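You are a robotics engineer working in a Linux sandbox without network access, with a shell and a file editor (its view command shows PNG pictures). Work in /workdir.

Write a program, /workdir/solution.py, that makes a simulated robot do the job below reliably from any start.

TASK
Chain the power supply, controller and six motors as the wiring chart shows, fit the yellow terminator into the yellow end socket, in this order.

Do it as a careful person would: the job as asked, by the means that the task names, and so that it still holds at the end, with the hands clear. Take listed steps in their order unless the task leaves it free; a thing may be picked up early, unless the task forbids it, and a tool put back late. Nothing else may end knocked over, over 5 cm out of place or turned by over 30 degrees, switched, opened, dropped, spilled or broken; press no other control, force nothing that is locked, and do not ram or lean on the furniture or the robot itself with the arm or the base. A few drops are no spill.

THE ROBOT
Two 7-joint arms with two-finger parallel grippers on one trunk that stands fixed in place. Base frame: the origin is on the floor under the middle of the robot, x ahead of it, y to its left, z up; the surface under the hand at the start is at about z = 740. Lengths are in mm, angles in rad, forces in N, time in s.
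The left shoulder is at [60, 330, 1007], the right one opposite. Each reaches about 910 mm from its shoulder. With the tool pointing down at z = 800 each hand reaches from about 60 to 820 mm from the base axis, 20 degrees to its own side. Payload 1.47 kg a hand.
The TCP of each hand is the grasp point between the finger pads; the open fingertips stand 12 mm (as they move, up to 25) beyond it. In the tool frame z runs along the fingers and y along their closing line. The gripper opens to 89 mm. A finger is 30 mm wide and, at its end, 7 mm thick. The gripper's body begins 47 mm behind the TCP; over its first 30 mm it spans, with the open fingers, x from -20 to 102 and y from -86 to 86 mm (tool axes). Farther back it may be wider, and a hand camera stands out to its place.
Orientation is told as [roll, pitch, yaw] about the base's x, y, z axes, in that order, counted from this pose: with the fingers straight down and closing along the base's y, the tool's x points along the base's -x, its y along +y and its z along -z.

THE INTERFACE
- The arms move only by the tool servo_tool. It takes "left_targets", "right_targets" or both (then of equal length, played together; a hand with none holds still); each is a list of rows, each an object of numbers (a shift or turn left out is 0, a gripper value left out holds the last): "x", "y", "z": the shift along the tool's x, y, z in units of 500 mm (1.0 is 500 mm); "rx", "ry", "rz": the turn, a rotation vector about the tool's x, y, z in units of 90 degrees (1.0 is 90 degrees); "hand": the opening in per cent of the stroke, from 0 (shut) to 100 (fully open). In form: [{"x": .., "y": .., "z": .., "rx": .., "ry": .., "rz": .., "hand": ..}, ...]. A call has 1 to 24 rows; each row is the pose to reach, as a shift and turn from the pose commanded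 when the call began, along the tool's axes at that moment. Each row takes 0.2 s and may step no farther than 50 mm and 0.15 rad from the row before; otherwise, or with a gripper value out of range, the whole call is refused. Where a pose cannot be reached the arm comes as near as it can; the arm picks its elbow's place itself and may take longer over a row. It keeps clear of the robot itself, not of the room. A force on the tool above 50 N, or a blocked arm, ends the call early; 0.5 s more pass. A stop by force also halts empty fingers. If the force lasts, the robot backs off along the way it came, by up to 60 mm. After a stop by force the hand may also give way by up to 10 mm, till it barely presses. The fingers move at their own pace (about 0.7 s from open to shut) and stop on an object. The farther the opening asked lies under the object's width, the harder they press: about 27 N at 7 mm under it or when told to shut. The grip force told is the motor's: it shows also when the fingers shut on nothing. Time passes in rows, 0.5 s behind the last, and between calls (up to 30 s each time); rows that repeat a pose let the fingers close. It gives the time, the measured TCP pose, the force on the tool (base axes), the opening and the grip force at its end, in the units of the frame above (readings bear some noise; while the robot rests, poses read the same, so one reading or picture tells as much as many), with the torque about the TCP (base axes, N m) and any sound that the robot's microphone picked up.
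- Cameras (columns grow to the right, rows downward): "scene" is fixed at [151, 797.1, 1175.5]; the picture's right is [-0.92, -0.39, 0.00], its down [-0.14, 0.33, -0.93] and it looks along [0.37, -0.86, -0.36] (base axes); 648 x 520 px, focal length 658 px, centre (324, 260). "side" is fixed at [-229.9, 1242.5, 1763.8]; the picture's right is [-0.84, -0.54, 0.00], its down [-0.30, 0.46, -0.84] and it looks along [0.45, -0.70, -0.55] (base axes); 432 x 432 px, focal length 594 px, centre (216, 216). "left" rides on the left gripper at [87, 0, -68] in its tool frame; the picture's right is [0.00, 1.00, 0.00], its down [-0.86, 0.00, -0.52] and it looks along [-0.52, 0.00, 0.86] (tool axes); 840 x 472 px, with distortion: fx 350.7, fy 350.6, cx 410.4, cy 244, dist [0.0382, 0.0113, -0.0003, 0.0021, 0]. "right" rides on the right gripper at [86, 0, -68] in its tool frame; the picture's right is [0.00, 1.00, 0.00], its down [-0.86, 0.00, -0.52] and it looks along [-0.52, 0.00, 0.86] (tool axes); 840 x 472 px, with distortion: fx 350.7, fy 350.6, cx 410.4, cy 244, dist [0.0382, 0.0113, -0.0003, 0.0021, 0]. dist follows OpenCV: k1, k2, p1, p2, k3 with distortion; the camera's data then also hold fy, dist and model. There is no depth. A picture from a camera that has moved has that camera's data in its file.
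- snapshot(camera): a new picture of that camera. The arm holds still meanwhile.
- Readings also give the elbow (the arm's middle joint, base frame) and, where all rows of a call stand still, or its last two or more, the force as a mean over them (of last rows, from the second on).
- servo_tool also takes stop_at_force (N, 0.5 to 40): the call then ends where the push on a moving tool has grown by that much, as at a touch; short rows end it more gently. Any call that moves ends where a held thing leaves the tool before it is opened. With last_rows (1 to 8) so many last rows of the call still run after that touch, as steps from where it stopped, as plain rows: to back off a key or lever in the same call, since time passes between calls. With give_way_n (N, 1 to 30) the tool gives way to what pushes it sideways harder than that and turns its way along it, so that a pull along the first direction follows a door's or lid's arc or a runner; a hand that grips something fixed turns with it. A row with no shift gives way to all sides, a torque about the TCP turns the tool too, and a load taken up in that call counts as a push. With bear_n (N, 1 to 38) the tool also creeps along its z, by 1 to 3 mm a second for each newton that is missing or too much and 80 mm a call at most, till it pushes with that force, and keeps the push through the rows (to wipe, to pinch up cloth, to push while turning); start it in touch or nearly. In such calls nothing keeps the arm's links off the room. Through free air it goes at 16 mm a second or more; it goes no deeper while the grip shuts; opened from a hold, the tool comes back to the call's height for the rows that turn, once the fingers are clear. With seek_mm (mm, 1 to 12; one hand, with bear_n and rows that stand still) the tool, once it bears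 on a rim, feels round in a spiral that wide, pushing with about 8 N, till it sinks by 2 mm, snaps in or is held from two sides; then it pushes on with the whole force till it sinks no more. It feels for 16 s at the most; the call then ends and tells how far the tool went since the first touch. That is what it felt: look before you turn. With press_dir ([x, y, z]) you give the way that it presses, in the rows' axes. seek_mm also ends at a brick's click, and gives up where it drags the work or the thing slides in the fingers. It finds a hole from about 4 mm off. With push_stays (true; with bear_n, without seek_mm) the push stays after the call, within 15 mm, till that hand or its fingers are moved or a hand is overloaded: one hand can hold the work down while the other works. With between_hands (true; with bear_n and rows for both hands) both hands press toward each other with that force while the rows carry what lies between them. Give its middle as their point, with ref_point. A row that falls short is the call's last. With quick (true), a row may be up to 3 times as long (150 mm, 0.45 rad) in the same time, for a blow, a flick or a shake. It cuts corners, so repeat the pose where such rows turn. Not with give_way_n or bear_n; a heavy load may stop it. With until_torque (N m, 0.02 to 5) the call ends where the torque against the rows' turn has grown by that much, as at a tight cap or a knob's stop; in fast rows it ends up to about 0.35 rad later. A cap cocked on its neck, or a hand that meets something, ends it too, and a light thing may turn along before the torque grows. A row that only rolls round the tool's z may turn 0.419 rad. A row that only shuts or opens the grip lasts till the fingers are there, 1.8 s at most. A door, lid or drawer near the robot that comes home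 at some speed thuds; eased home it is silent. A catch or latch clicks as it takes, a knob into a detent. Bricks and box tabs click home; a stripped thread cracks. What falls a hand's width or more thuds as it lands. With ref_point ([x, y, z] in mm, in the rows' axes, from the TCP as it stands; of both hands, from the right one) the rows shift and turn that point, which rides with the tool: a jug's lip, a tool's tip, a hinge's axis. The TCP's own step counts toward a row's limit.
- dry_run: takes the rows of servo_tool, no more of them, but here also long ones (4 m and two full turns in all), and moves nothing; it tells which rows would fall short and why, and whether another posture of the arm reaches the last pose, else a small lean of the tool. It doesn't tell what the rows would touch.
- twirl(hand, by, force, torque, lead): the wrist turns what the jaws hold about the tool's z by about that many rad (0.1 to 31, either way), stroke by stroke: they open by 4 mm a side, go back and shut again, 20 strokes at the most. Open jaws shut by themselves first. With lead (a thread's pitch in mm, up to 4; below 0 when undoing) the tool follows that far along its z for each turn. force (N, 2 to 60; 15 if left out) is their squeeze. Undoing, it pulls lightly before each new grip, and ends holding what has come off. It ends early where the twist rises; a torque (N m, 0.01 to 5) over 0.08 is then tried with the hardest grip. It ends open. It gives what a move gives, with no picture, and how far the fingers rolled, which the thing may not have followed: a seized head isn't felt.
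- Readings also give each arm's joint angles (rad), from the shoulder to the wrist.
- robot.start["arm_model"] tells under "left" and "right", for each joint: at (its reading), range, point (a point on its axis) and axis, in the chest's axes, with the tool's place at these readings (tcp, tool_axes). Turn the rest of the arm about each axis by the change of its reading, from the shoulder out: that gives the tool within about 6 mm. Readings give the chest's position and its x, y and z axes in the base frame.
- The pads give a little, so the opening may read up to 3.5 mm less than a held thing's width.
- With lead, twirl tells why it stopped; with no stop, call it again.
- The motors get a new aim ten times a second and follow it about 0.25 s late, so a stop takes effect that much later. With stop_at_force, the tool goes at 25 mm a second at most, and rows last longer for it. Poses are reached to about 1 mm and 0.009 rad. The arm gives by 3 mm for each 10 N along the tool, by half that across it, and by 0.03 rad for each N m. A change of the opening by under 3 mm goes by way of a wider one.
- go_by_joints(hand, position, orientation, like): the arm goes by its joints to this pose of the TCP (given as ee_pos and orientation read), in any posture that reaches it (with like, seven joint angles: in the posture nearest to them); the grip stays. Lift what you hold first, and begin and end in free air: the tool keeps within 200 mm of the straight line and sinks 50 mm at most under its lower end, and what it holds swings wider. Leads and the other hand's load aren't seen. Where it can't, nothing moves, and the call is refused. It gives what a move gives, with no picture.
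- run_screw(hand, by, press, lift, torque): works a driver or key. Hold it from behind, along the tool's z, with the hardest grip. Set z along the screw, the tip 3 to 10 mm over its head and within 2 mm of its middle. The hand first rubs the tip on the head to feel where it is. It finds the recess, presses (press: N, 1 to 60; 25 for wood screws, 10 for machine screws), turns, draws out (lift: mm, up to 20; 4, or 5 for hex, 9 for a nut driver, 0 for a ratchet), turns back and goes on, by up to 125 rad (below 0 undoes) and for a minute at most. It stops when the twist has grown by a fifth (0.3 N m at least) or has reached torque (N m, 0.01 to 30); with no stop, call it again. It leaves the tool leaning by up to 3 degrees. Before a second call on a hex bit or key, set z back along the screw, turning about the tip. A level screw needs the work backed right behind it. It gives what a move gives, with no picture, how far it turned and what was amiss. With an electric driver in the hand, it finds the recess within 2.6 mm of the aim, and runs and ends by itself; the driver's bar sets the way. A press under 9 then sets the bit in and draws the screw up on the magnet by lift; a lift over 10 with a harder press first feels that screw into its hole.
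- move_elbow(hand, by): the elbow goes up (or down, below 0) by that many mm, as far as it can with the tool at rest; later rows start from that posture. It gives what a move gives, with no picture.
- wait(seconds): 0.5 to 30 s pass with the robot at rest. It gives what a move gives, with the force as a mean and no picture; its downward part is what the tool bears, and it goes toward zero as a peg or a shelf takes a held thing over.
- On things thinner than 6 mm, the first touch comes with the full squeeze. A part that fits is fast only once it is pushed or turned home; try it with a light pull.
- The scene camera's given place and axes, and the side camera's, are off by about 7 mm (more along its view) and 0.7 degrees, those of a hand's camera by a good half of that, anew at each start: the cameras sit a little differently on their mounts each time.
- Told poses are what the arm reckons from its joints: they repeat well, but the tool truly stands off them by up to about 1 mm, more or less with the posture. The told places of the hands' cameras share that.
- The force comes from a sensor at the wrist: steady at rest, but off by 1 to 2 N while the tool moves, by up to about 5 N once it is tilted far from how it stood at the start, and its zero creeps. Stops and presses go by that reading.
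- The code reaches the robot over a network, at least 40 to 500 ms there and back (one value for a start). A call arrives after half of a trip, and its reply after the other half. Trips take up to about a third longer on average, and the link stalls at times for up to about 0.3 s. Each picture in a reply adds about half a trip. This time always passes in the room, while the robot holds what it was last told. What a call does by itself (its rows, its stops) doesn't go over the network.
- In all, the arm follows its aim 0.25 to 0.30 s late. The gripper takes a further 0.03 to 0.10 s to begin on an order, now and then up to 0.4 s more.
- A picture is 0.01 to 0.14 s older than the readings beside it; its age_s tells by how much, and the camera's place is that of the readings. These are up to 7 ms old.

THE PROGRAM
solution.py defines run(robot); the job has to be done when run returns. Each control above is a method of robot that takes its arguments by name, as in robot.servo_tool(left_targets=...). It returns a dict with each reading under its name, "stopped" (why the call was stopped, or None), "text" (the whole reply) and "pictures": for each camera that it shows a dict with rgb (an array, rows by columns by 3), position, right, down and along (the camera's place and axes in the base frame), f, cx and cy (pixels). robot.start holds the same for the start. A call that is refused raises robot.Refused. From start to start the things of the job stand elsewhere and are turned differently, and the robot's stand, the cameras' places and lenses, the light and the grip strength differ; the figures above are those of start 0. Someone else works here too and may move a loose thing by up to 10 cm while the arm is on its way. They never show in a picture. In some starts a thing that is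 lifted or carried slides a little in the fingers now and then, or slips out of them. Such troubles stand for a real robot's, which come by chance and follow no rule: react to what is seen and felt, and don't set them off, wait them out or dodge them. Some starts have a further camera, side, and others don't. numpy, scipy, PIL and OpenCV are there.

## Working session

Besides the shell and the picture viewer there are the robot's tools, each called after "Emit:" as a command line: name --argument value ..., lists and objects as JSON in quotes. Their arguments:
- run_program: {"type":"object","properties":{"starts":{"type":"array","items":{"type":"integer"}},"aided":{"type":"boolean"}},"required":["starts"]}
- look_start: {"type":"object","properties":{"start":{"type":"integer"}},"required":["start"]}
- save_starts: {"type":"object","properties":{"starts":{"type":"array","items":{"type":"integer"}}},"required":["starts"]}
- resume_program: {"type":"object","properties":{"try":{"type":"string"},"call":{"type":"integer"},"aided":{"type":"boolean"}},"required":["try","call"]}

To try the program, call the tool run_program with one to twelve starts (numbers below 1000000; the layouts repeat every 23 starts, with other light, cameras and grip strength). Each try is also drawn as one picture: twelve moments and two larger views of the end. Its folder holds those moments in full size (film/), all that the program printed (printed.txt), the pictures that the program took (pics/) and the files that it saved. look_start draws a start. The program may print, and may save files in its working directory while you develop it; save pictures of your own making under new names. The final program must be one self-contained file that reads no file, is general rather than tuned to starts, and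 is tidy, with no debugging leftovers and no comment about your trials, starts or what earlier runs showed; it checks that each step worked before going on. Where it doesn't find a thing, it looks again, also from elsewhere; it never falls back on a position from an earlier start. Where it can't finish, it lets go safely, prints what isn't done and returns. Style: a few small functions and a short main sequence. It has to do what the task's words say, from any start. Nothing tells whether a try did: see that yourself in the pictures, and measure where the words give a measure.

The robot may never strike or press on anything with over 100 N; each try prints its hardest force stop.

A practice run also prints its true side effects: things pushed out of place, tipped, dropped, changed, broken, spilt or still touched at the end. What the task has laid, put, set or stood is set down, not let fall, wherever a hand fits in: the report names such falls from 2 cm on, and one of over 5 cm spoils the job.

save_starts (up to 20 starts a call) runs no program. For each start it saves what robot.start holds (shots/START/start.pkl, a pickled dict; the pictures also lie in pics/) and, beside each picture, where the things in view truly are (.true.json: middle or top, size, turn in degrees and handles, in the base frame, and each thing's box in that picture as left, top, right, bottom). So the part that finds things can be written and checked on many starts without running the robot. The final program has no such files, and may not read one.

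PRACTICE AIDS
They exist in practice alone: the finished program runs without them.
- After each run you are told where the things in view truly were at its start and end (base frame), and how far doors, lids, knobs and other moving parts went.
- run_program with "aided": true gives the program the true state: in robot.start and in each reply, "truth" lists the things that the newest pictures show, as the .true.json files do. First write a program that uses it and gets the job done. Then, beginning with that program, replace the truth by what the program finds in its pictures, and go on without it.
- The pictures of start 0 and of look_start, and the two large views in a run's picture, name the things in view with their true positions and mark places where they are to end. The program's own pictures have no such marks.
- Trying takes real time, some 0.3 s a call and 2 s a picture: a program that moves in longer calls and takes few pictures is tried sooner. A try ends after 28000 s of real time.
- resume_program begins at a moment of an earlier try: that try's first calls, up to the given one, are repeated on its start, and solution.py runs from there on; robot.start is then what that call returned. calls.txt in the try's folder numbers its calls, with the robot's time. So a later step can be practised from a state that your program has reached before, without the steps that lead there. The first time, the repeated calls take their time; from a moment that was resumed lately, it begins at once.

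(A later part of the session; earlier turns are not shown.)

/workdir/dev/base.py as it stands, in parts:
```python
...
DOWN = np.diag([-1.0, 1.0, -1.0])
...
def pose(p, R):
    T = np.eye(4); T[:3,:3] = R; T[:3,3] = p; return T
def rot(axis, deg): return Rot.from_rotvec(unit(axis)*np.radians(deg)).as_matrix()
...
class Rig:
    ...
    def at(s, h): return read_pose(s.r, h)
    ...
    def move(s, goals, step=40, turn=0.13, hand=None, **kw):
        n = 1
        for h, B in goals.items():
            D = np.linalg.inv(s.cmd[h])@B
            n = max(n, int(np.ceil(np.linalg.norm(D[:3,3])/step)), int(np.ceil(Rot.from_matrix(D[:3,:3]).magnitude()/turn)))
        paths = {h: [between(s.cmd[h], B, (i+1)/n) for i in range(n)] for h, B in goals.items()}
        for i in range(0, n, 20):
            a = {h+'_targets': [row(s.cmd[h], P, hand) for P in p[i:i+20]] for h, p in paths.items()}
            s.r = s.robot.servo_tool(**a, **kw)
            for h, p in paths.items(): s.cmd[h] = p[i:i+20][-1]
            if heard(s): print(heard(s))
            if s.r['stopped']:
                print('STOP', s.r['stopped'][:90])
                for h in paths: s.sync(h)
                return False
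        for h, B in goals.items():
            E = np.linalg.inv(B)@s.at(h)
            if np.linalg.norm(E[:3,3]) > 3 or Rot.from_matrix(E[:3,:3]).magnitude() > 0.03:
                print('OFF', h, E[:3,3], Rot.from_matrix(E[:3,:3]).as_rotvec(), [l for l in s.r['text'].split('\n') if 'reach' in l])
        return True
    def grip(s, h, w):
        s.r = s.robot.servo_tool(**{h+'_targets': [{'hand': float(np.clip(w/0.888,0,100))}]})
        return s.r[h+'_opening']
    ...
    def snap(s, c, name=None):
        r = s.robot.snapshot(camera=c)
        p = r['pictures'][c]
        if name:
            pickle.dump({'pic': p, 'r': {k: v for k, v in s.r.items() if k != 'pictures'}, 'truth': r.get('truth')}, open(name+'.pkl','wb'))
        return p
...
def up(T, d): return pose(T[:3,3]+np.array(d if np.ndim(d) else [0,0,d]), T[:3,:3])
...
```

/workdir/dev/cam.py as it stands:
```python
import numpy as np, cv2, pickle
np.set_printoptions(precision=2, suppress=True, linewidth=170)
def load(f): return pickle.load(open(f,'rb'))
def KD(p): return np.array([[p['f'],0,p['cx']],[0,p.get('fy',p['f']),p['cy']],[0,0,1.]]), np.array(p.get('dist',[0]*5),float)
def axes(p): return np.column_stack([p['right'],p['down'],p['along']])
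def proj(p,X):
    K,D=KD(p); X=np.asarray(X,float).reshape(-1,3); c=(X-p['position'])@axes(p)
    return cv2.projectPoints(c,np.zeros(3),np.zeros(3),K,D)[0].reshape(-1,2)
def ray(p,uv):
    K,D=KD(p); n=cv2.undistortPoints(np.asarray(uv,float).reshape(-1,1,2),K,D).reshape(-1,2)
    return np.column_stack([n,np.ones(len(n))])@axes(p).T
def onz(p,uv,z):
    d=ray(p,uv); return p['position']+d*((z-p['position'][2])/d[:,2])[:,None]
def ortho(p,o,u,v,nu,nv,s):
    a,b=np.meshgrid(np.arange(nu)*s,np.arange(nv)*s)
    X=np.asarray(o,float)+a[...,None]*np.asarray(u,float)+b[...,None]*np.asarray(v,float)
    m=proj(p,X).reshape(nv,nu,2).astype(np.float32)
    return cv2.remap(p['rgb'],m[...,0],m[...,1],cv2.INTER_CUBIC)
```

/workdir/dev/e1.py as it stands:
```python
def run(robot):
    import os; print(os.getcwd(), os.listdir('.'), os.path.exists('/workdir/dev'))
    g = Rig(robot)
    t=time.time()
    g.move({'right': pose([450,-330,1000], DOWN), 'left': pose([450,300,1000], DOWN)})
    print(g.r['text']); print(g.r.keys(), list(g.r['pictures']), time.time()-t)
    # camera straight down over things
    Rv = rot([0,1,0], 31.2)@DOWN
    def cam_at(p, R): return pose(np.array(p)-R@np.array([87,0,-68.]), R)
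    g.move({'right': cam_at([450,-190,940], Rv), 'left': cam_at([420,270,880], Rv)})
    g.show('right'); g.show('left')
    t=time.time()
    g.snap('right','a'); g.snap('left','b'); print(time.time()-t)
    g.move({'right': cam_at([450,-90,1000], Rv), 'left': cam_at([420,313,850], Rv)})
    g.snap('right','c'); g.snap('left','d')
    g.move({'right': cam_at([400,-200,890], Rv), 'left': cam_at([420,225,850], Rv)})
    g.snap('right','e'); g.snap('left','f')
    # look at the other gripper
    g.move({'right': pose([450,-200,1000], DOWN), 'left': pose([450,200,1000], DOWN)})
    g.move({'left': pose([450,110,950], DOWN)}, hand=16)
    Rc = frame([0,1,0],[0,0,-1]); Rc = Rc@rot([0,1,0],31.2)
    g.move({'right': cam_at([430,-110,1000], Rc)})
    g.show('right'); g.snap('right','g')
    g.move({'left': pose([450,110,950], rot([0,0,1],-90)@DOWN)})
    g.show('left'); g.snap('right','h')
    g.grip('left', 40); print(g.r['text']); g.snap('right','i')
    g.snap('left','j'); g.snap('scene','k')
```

View /workdir/v/m.png

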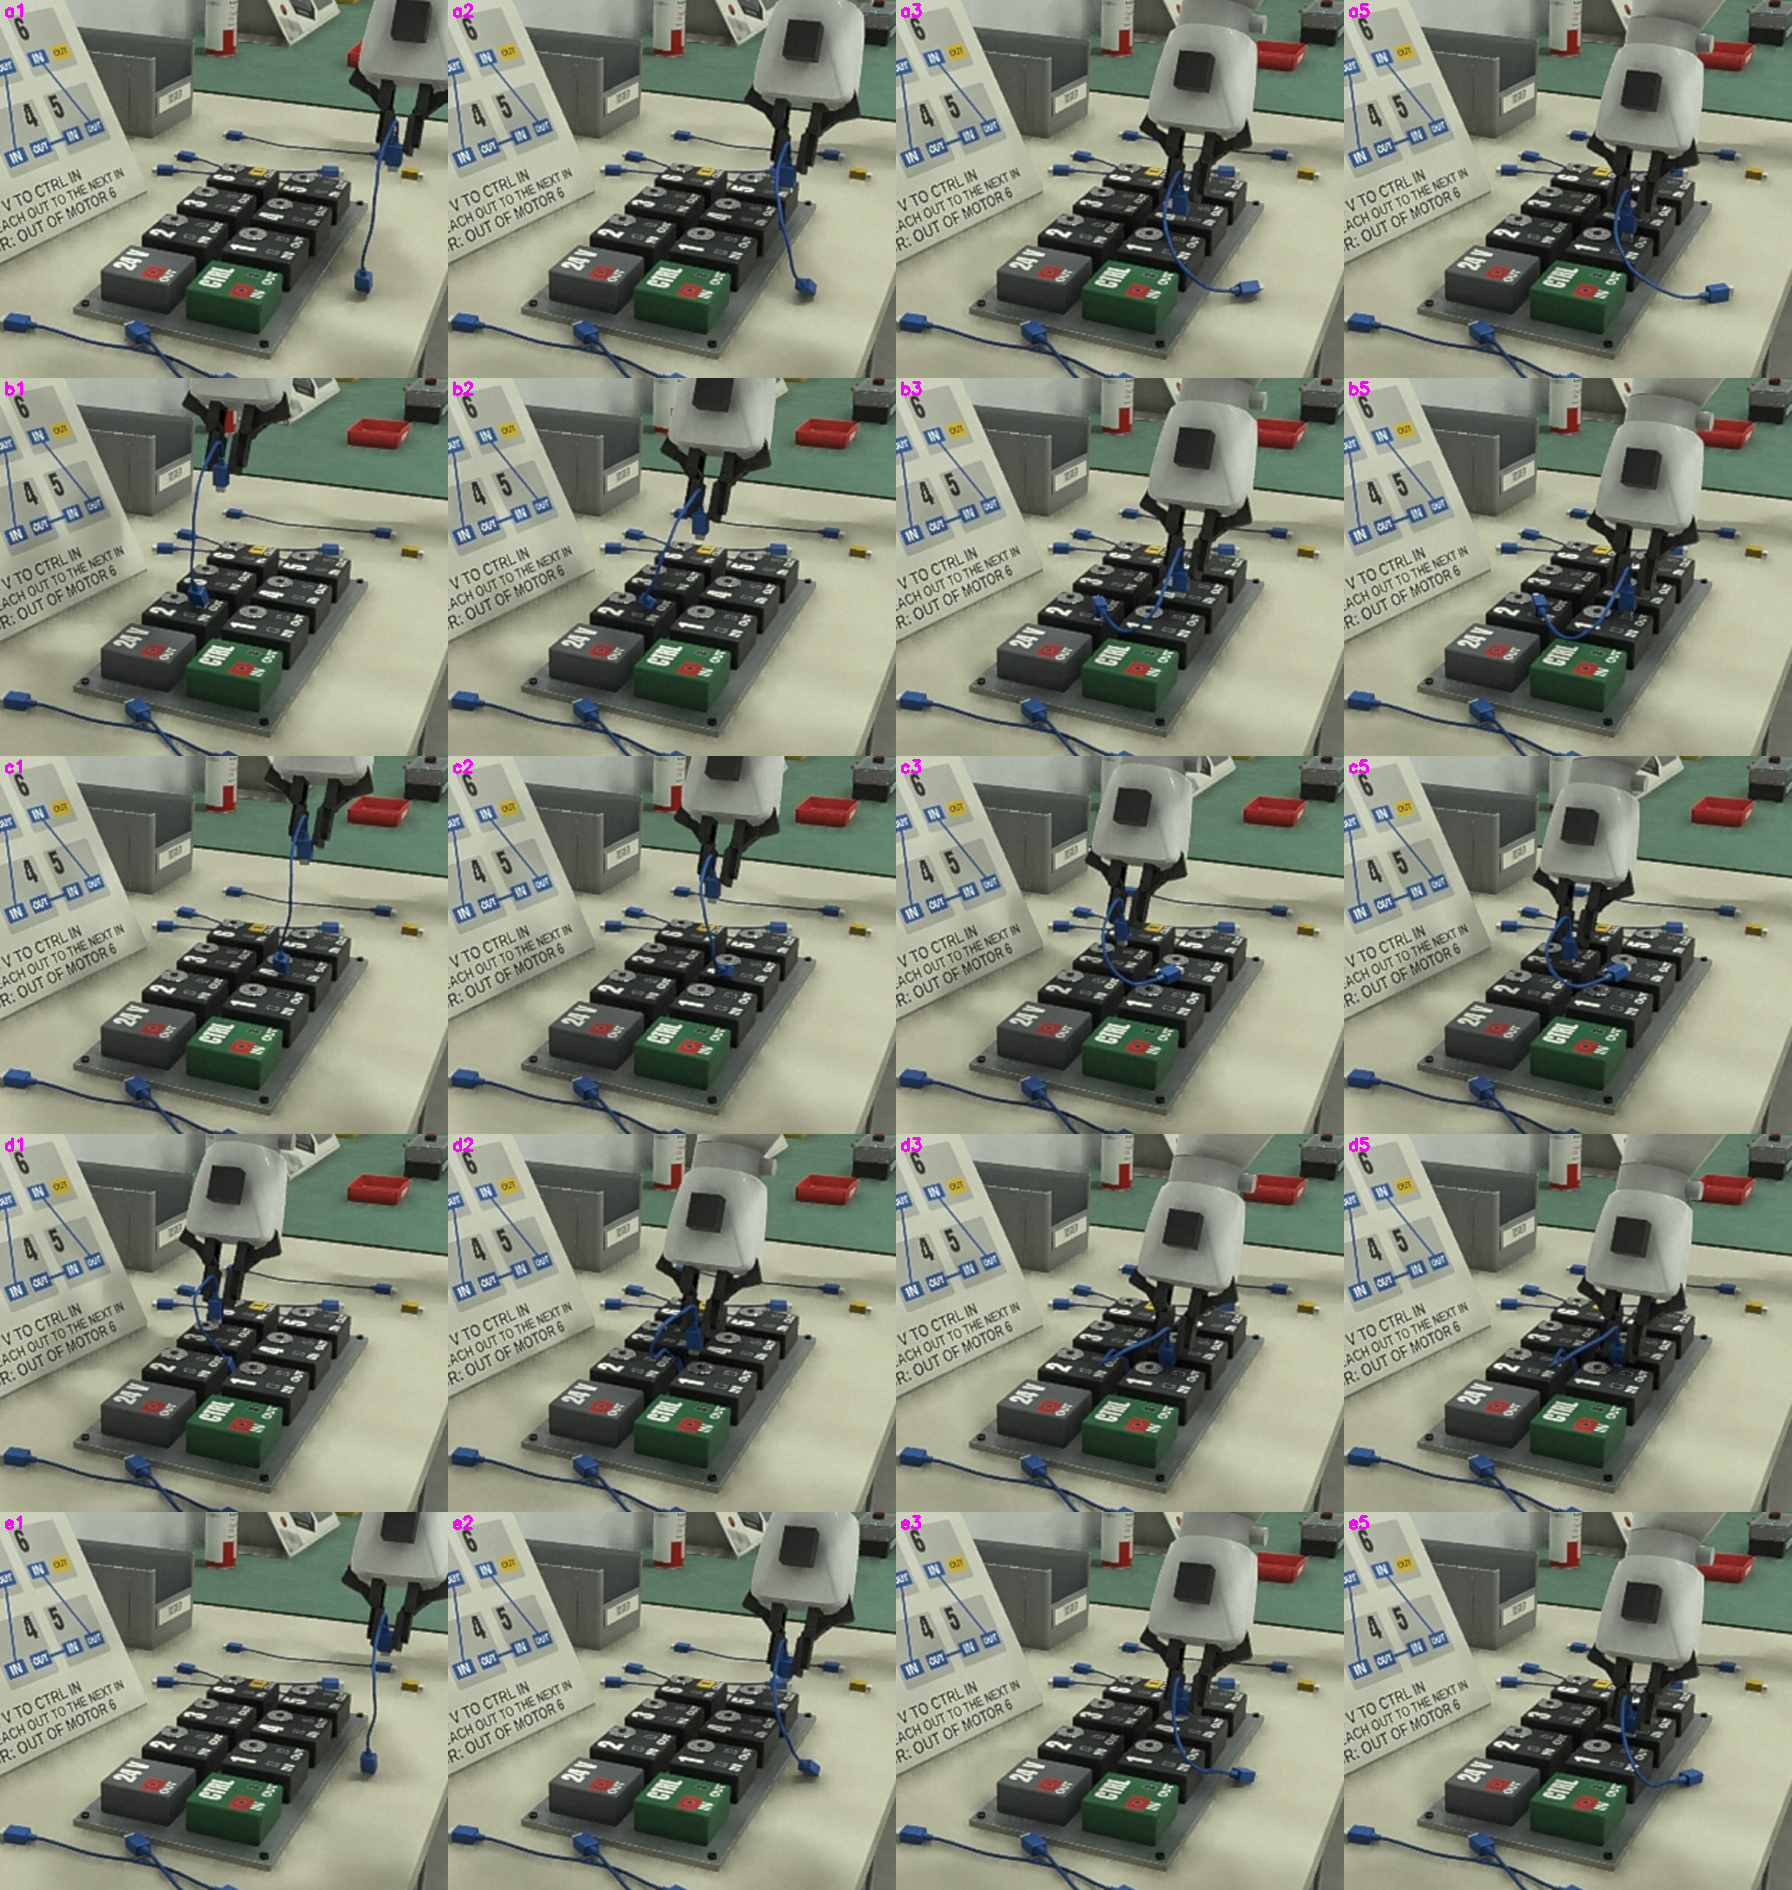

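```bash
cd /workdir/dev; cat > /tmp/t.py <<'EOF'
import sys; sys.path.insert(0,'/workdir/dev')
from cam import *
ims=[]
for i in range(23):
    s=load(f'/workdir/shots/{i}/start.pkl')
    p=s['pictures']['right']; hsv=cv2.cvtColor(p['rgb'],cv2.COLOR_RGB2HSV)
    m=((hsv[...,0]>18)&(hsv[...,0]<36)&(hsv[...,1]>130)&(hsv[...,2]>80)).astype(np.uint8)
    n,l,st,c=cv2.connectedComponentsWithStats(m)
    best=None
    for k in range(1,n):
        if st[k,4]<40: continue
        x,y=c[k].astype(int)
        ring=hsv[max(0,y-18):y+18,max(0,x-22):x+22,2]
        d=(ring<90).mean()
        if best is None or d>best[0]: best=(d,onz(p,c[k],785)[0])
    b=best[1]
    print(i,b, 'L dist F3o %.0f B2i %.0f  R dist B0 %.0f'%(np.hypot(b[0]-90-60,b[1]-330),np.hypot(b[0]-60,b[1]+124-330),np.hypot(b[0]-60,b[1]+304+330)))
    o=[]
    for c in ('scene','side'):
        p=s['pictures'][c]
        o.append(ortho(p,[b[0]+420,b[1]+700,740],[0,-1,0],[-1,0,0],360,250,3))
    im=o[1] if s['pictures']['scene']['position'][1]<-2000 else o[0]
    cv2.putText(im,str(i),(4,16),0,0.6,(255,0,255),2)
    for d in (-300,-200,-100,0,100,200): cv2.line(im,(340,(420-d)//3),(360,(420-d)//3),(255,0,255)); cv2.putText(im,str(d),(310,(420-d)//3),0,0.35,(255,0,255))
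    ims.append(im)
ims+= [ims[0]*0]*2
cv2.imwrite('/workdir/v/m.png',np.vstack([np.hstack(ims[k*5:k*5+5]) for k in range(5)])[...,::-1])
EOF
python3 /tmp/t.py
```

```text
0 [ 482.32 -219.52  785.  ] L dist F3o 642 B2i 600  R dist B0 592
1 [ 439.88 -218.9   785.  ] L dist F3o 621 B2i 570  R dist B0 563
2 [ 479.7  -120.39  785.  ] L dist F3o 558 B2i 532  R dist B0 663
3 [ 533.54 -126.72  785.  ] L dist F3o 596 B2i 579  R dist B0 694
4 [ 481.64 -166.75  785.  ] L dist F3o 597 B2i 563  R dist B0 629
5 [ 630.05 -178.87  785.  ] L dist F3o 700 B2i 688  R dist B0 729
6 [ 579.75 -120.83  785.  ] L dist F3o 623 B2i 614  R dist B0 730
7 [ 534.29 -183.13  785.  ] L dist F3o 641 B2i 613  R dist B0 654
8 [ 536.03 -169.48  785.  ] L dist F3o 631 B2i 606  R dist B0 665
9 [ 493.14 -227.76  785.  ] L dist F3o 655 B2i 613  R dist B0 594
10 [534.08 -69.13 785.  ] L dist F3o 554 B2i 548  R dist B0 737
11 [ 535.58 -223.28  785.  ] L dist F3o 674 B2i 641  R dist B0 628
12 [ 436.06 -128.64  785.  ] L dist F3o 541 B2i 503  R dist B0 630
13 [ 579.95 -123.51  785.  ] L dist F3o 625 B2i 616  R dist B0 729
14 [ 487.05 -173.6   785.  ] L dist F3o 606 B2i 571  R dist B0 628
15 [ 430.77 -269.15  785.  ] L dist F3o 662 B2i 603  R dist B0 520
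16 [ 483.7  -175.31  785.  ] L dist F3o 606 B2i 570  R dist B0 624
17 [ 684.16 -224.57  785.  ] L dist F3o 770 B2i 758  R dist B0 746
18 [ 481.76 -120.11  785.  ] L dist F3o 559 B2i 533  R dist B0 665
19 [485.95 -75.92 785.  ] L dist F3o 527 B2i 511  R dist B0 702
20 [ 537.41 -122.96  785.  ] L dist F3o 596 B2i 580  R dist B0 699
21 [ 580.94 -125.27  785.  ] L dist F3o 627 B2i 617  R dist B0 728
22 [ 486.67 -129.38  785.  ] L dist F3o 570 B2i 543  R dist B0 661
```

View /workdir/v/m.png

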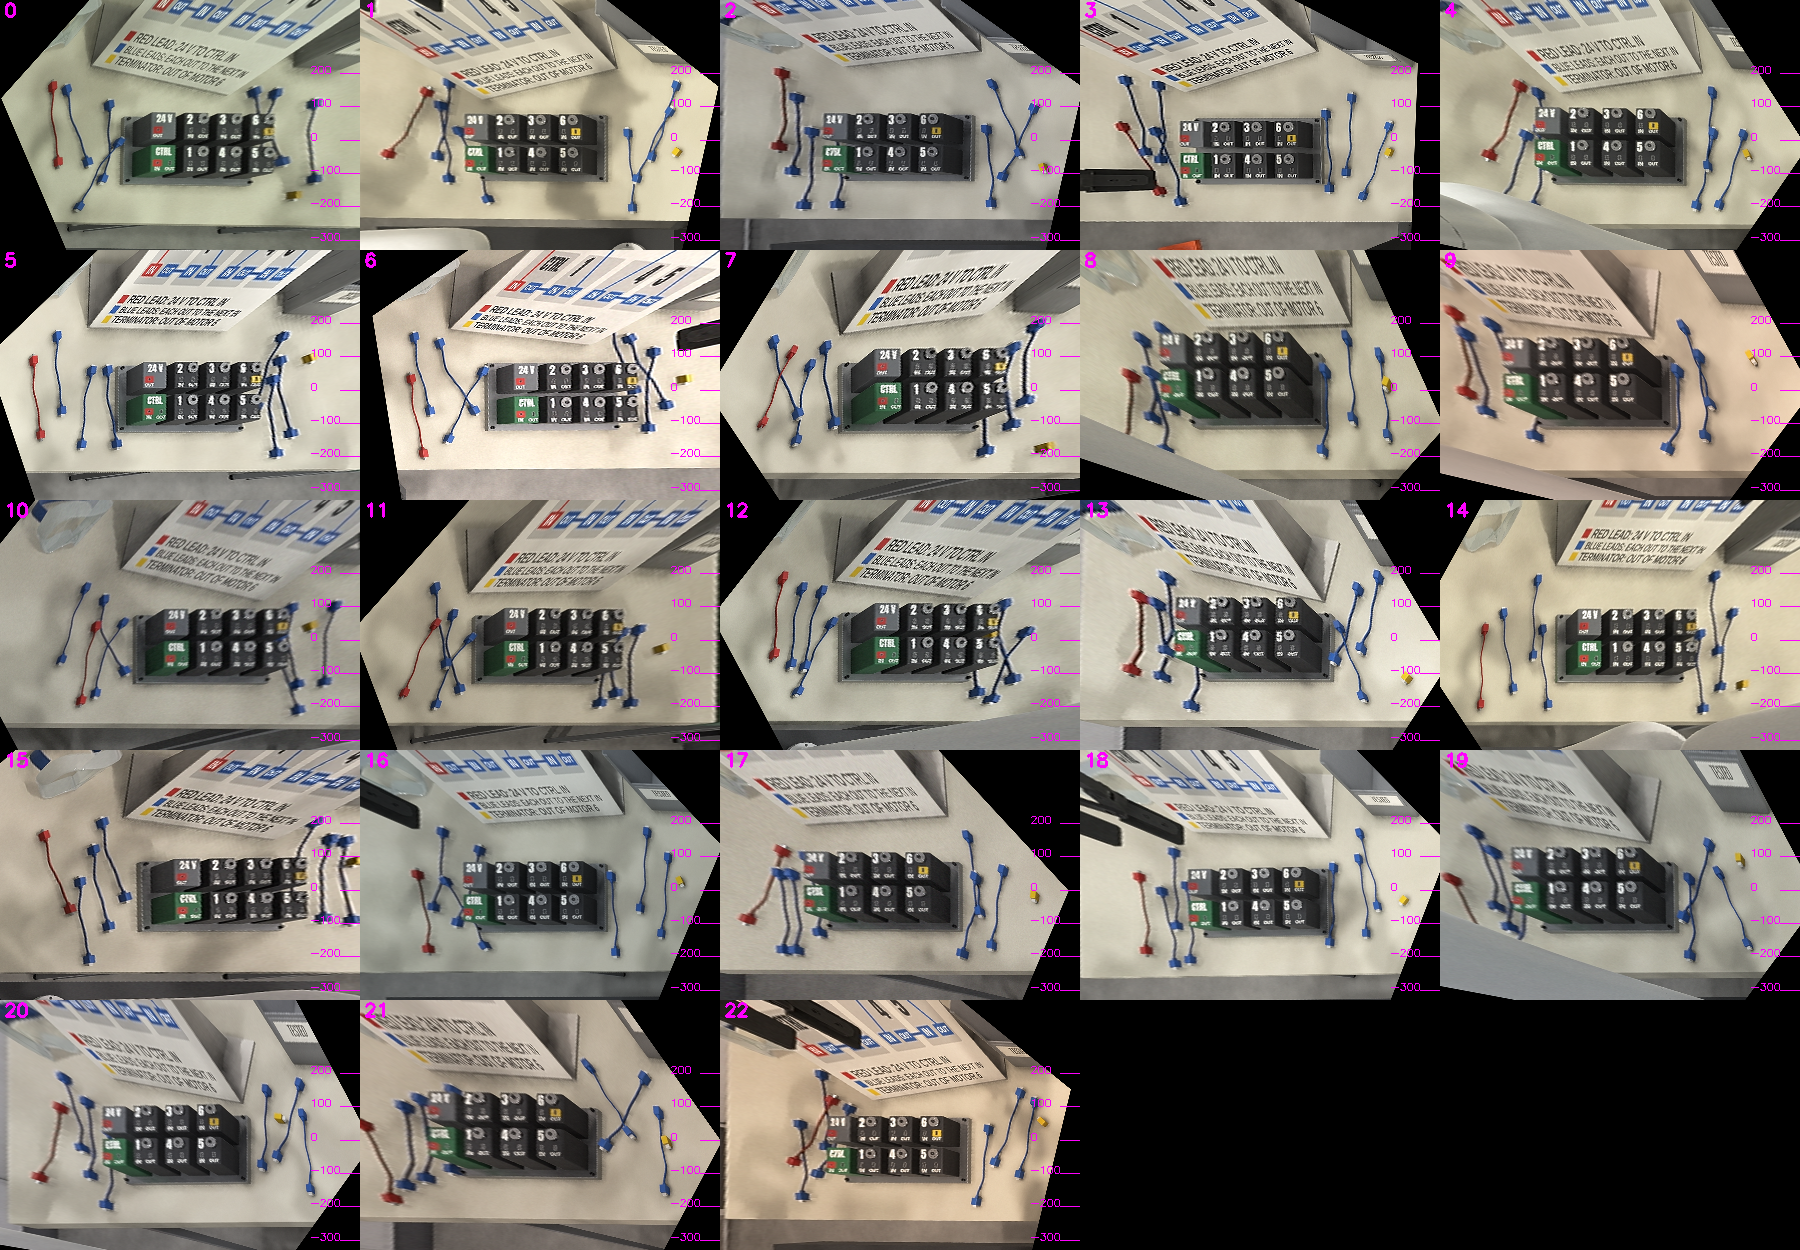

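```bash
cd /workdir/dev; python3 - <<'EOF'
s=open('base.py').read()
s=s.replace("""            if s.r['stopped']:
                print('STOP', s.r['stopped'][:90])""","""            if s.r['stopped'] or 'out of reach' in s.r['text']:
                print('STOP', s.r['stopped'], [l for l in s.r['text'].split('\\n') if 'reach' in l])""")
open('base.py','w').write(s)
EOF
cat > e6.py <<'EOF'
def run(robot):
    g = Rig(robot); h='left'
    def truth(): return robot.snapshot(camera=h)['truth']
    T = g.r['truth']
    p = min([t for t in T if t['name']=='red plug'], key=lambda t:t['centre'][0]); k=T.index(p)
    g.move({'right': pose([400,-400,1050], DOWN), h: pose([420,200,950], rot([0,0,1],90)@DOWN)})
    for cyc in range(3):
        yaw = (p['yaw']+90)%180+90
        c = np.array(p['centre'],float)
        G = pose([c[0],c[1],740+5.5+25], rot([0,0,1],yaw)@DOWN)
        g.move({h: up(G,100)}, hand=28)
        q = truth()[k]
        if np.linalg.norm(np.array(q['centre'])-c)>2:
            print('MOVED', p, q); p=q; yaw = (p['yaw']+90)%180+90; c = np.array(p['centre'],float)
            G = pose([c[0],c[1],740+5.5+25], rot([0,0,1],yaw)@DOWN); g.move({h: up(G,100)})
        g.move({h: G}); w=g.grip(h,0)
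        def rep(tag):
            q=truth()[k]; A=g.at(h)
            print(cyc, tag, 't%.0f'%g.r['time_s'], 'w', g.r[h+'_opening'], g.r[h+'_gripper_force'], A[:3,:3].T@(np.array(q['centre'])-A[:3,3]), q.get('yaw'), q.get('tilt'))
            return q
        rep('grip')
        ok = g.move({h: up(G,170)}); rep('lift')
        for j in range(2):
            ok = ok and g.move({h: up(G,[100,0,170])}, step=10) and g.move({h: up(G,[0,0,170])}, step=10); rep('carry')
        if ok: g.move({h: up(G,[100,0,120])}); g.move({h: up(G,1)})
        g.grip(h,28); g.move({h: up(G,100)}); p=truth()[k]
EOF
cat base.py e6.py > ../solution.py
```

```text
(no output)
```

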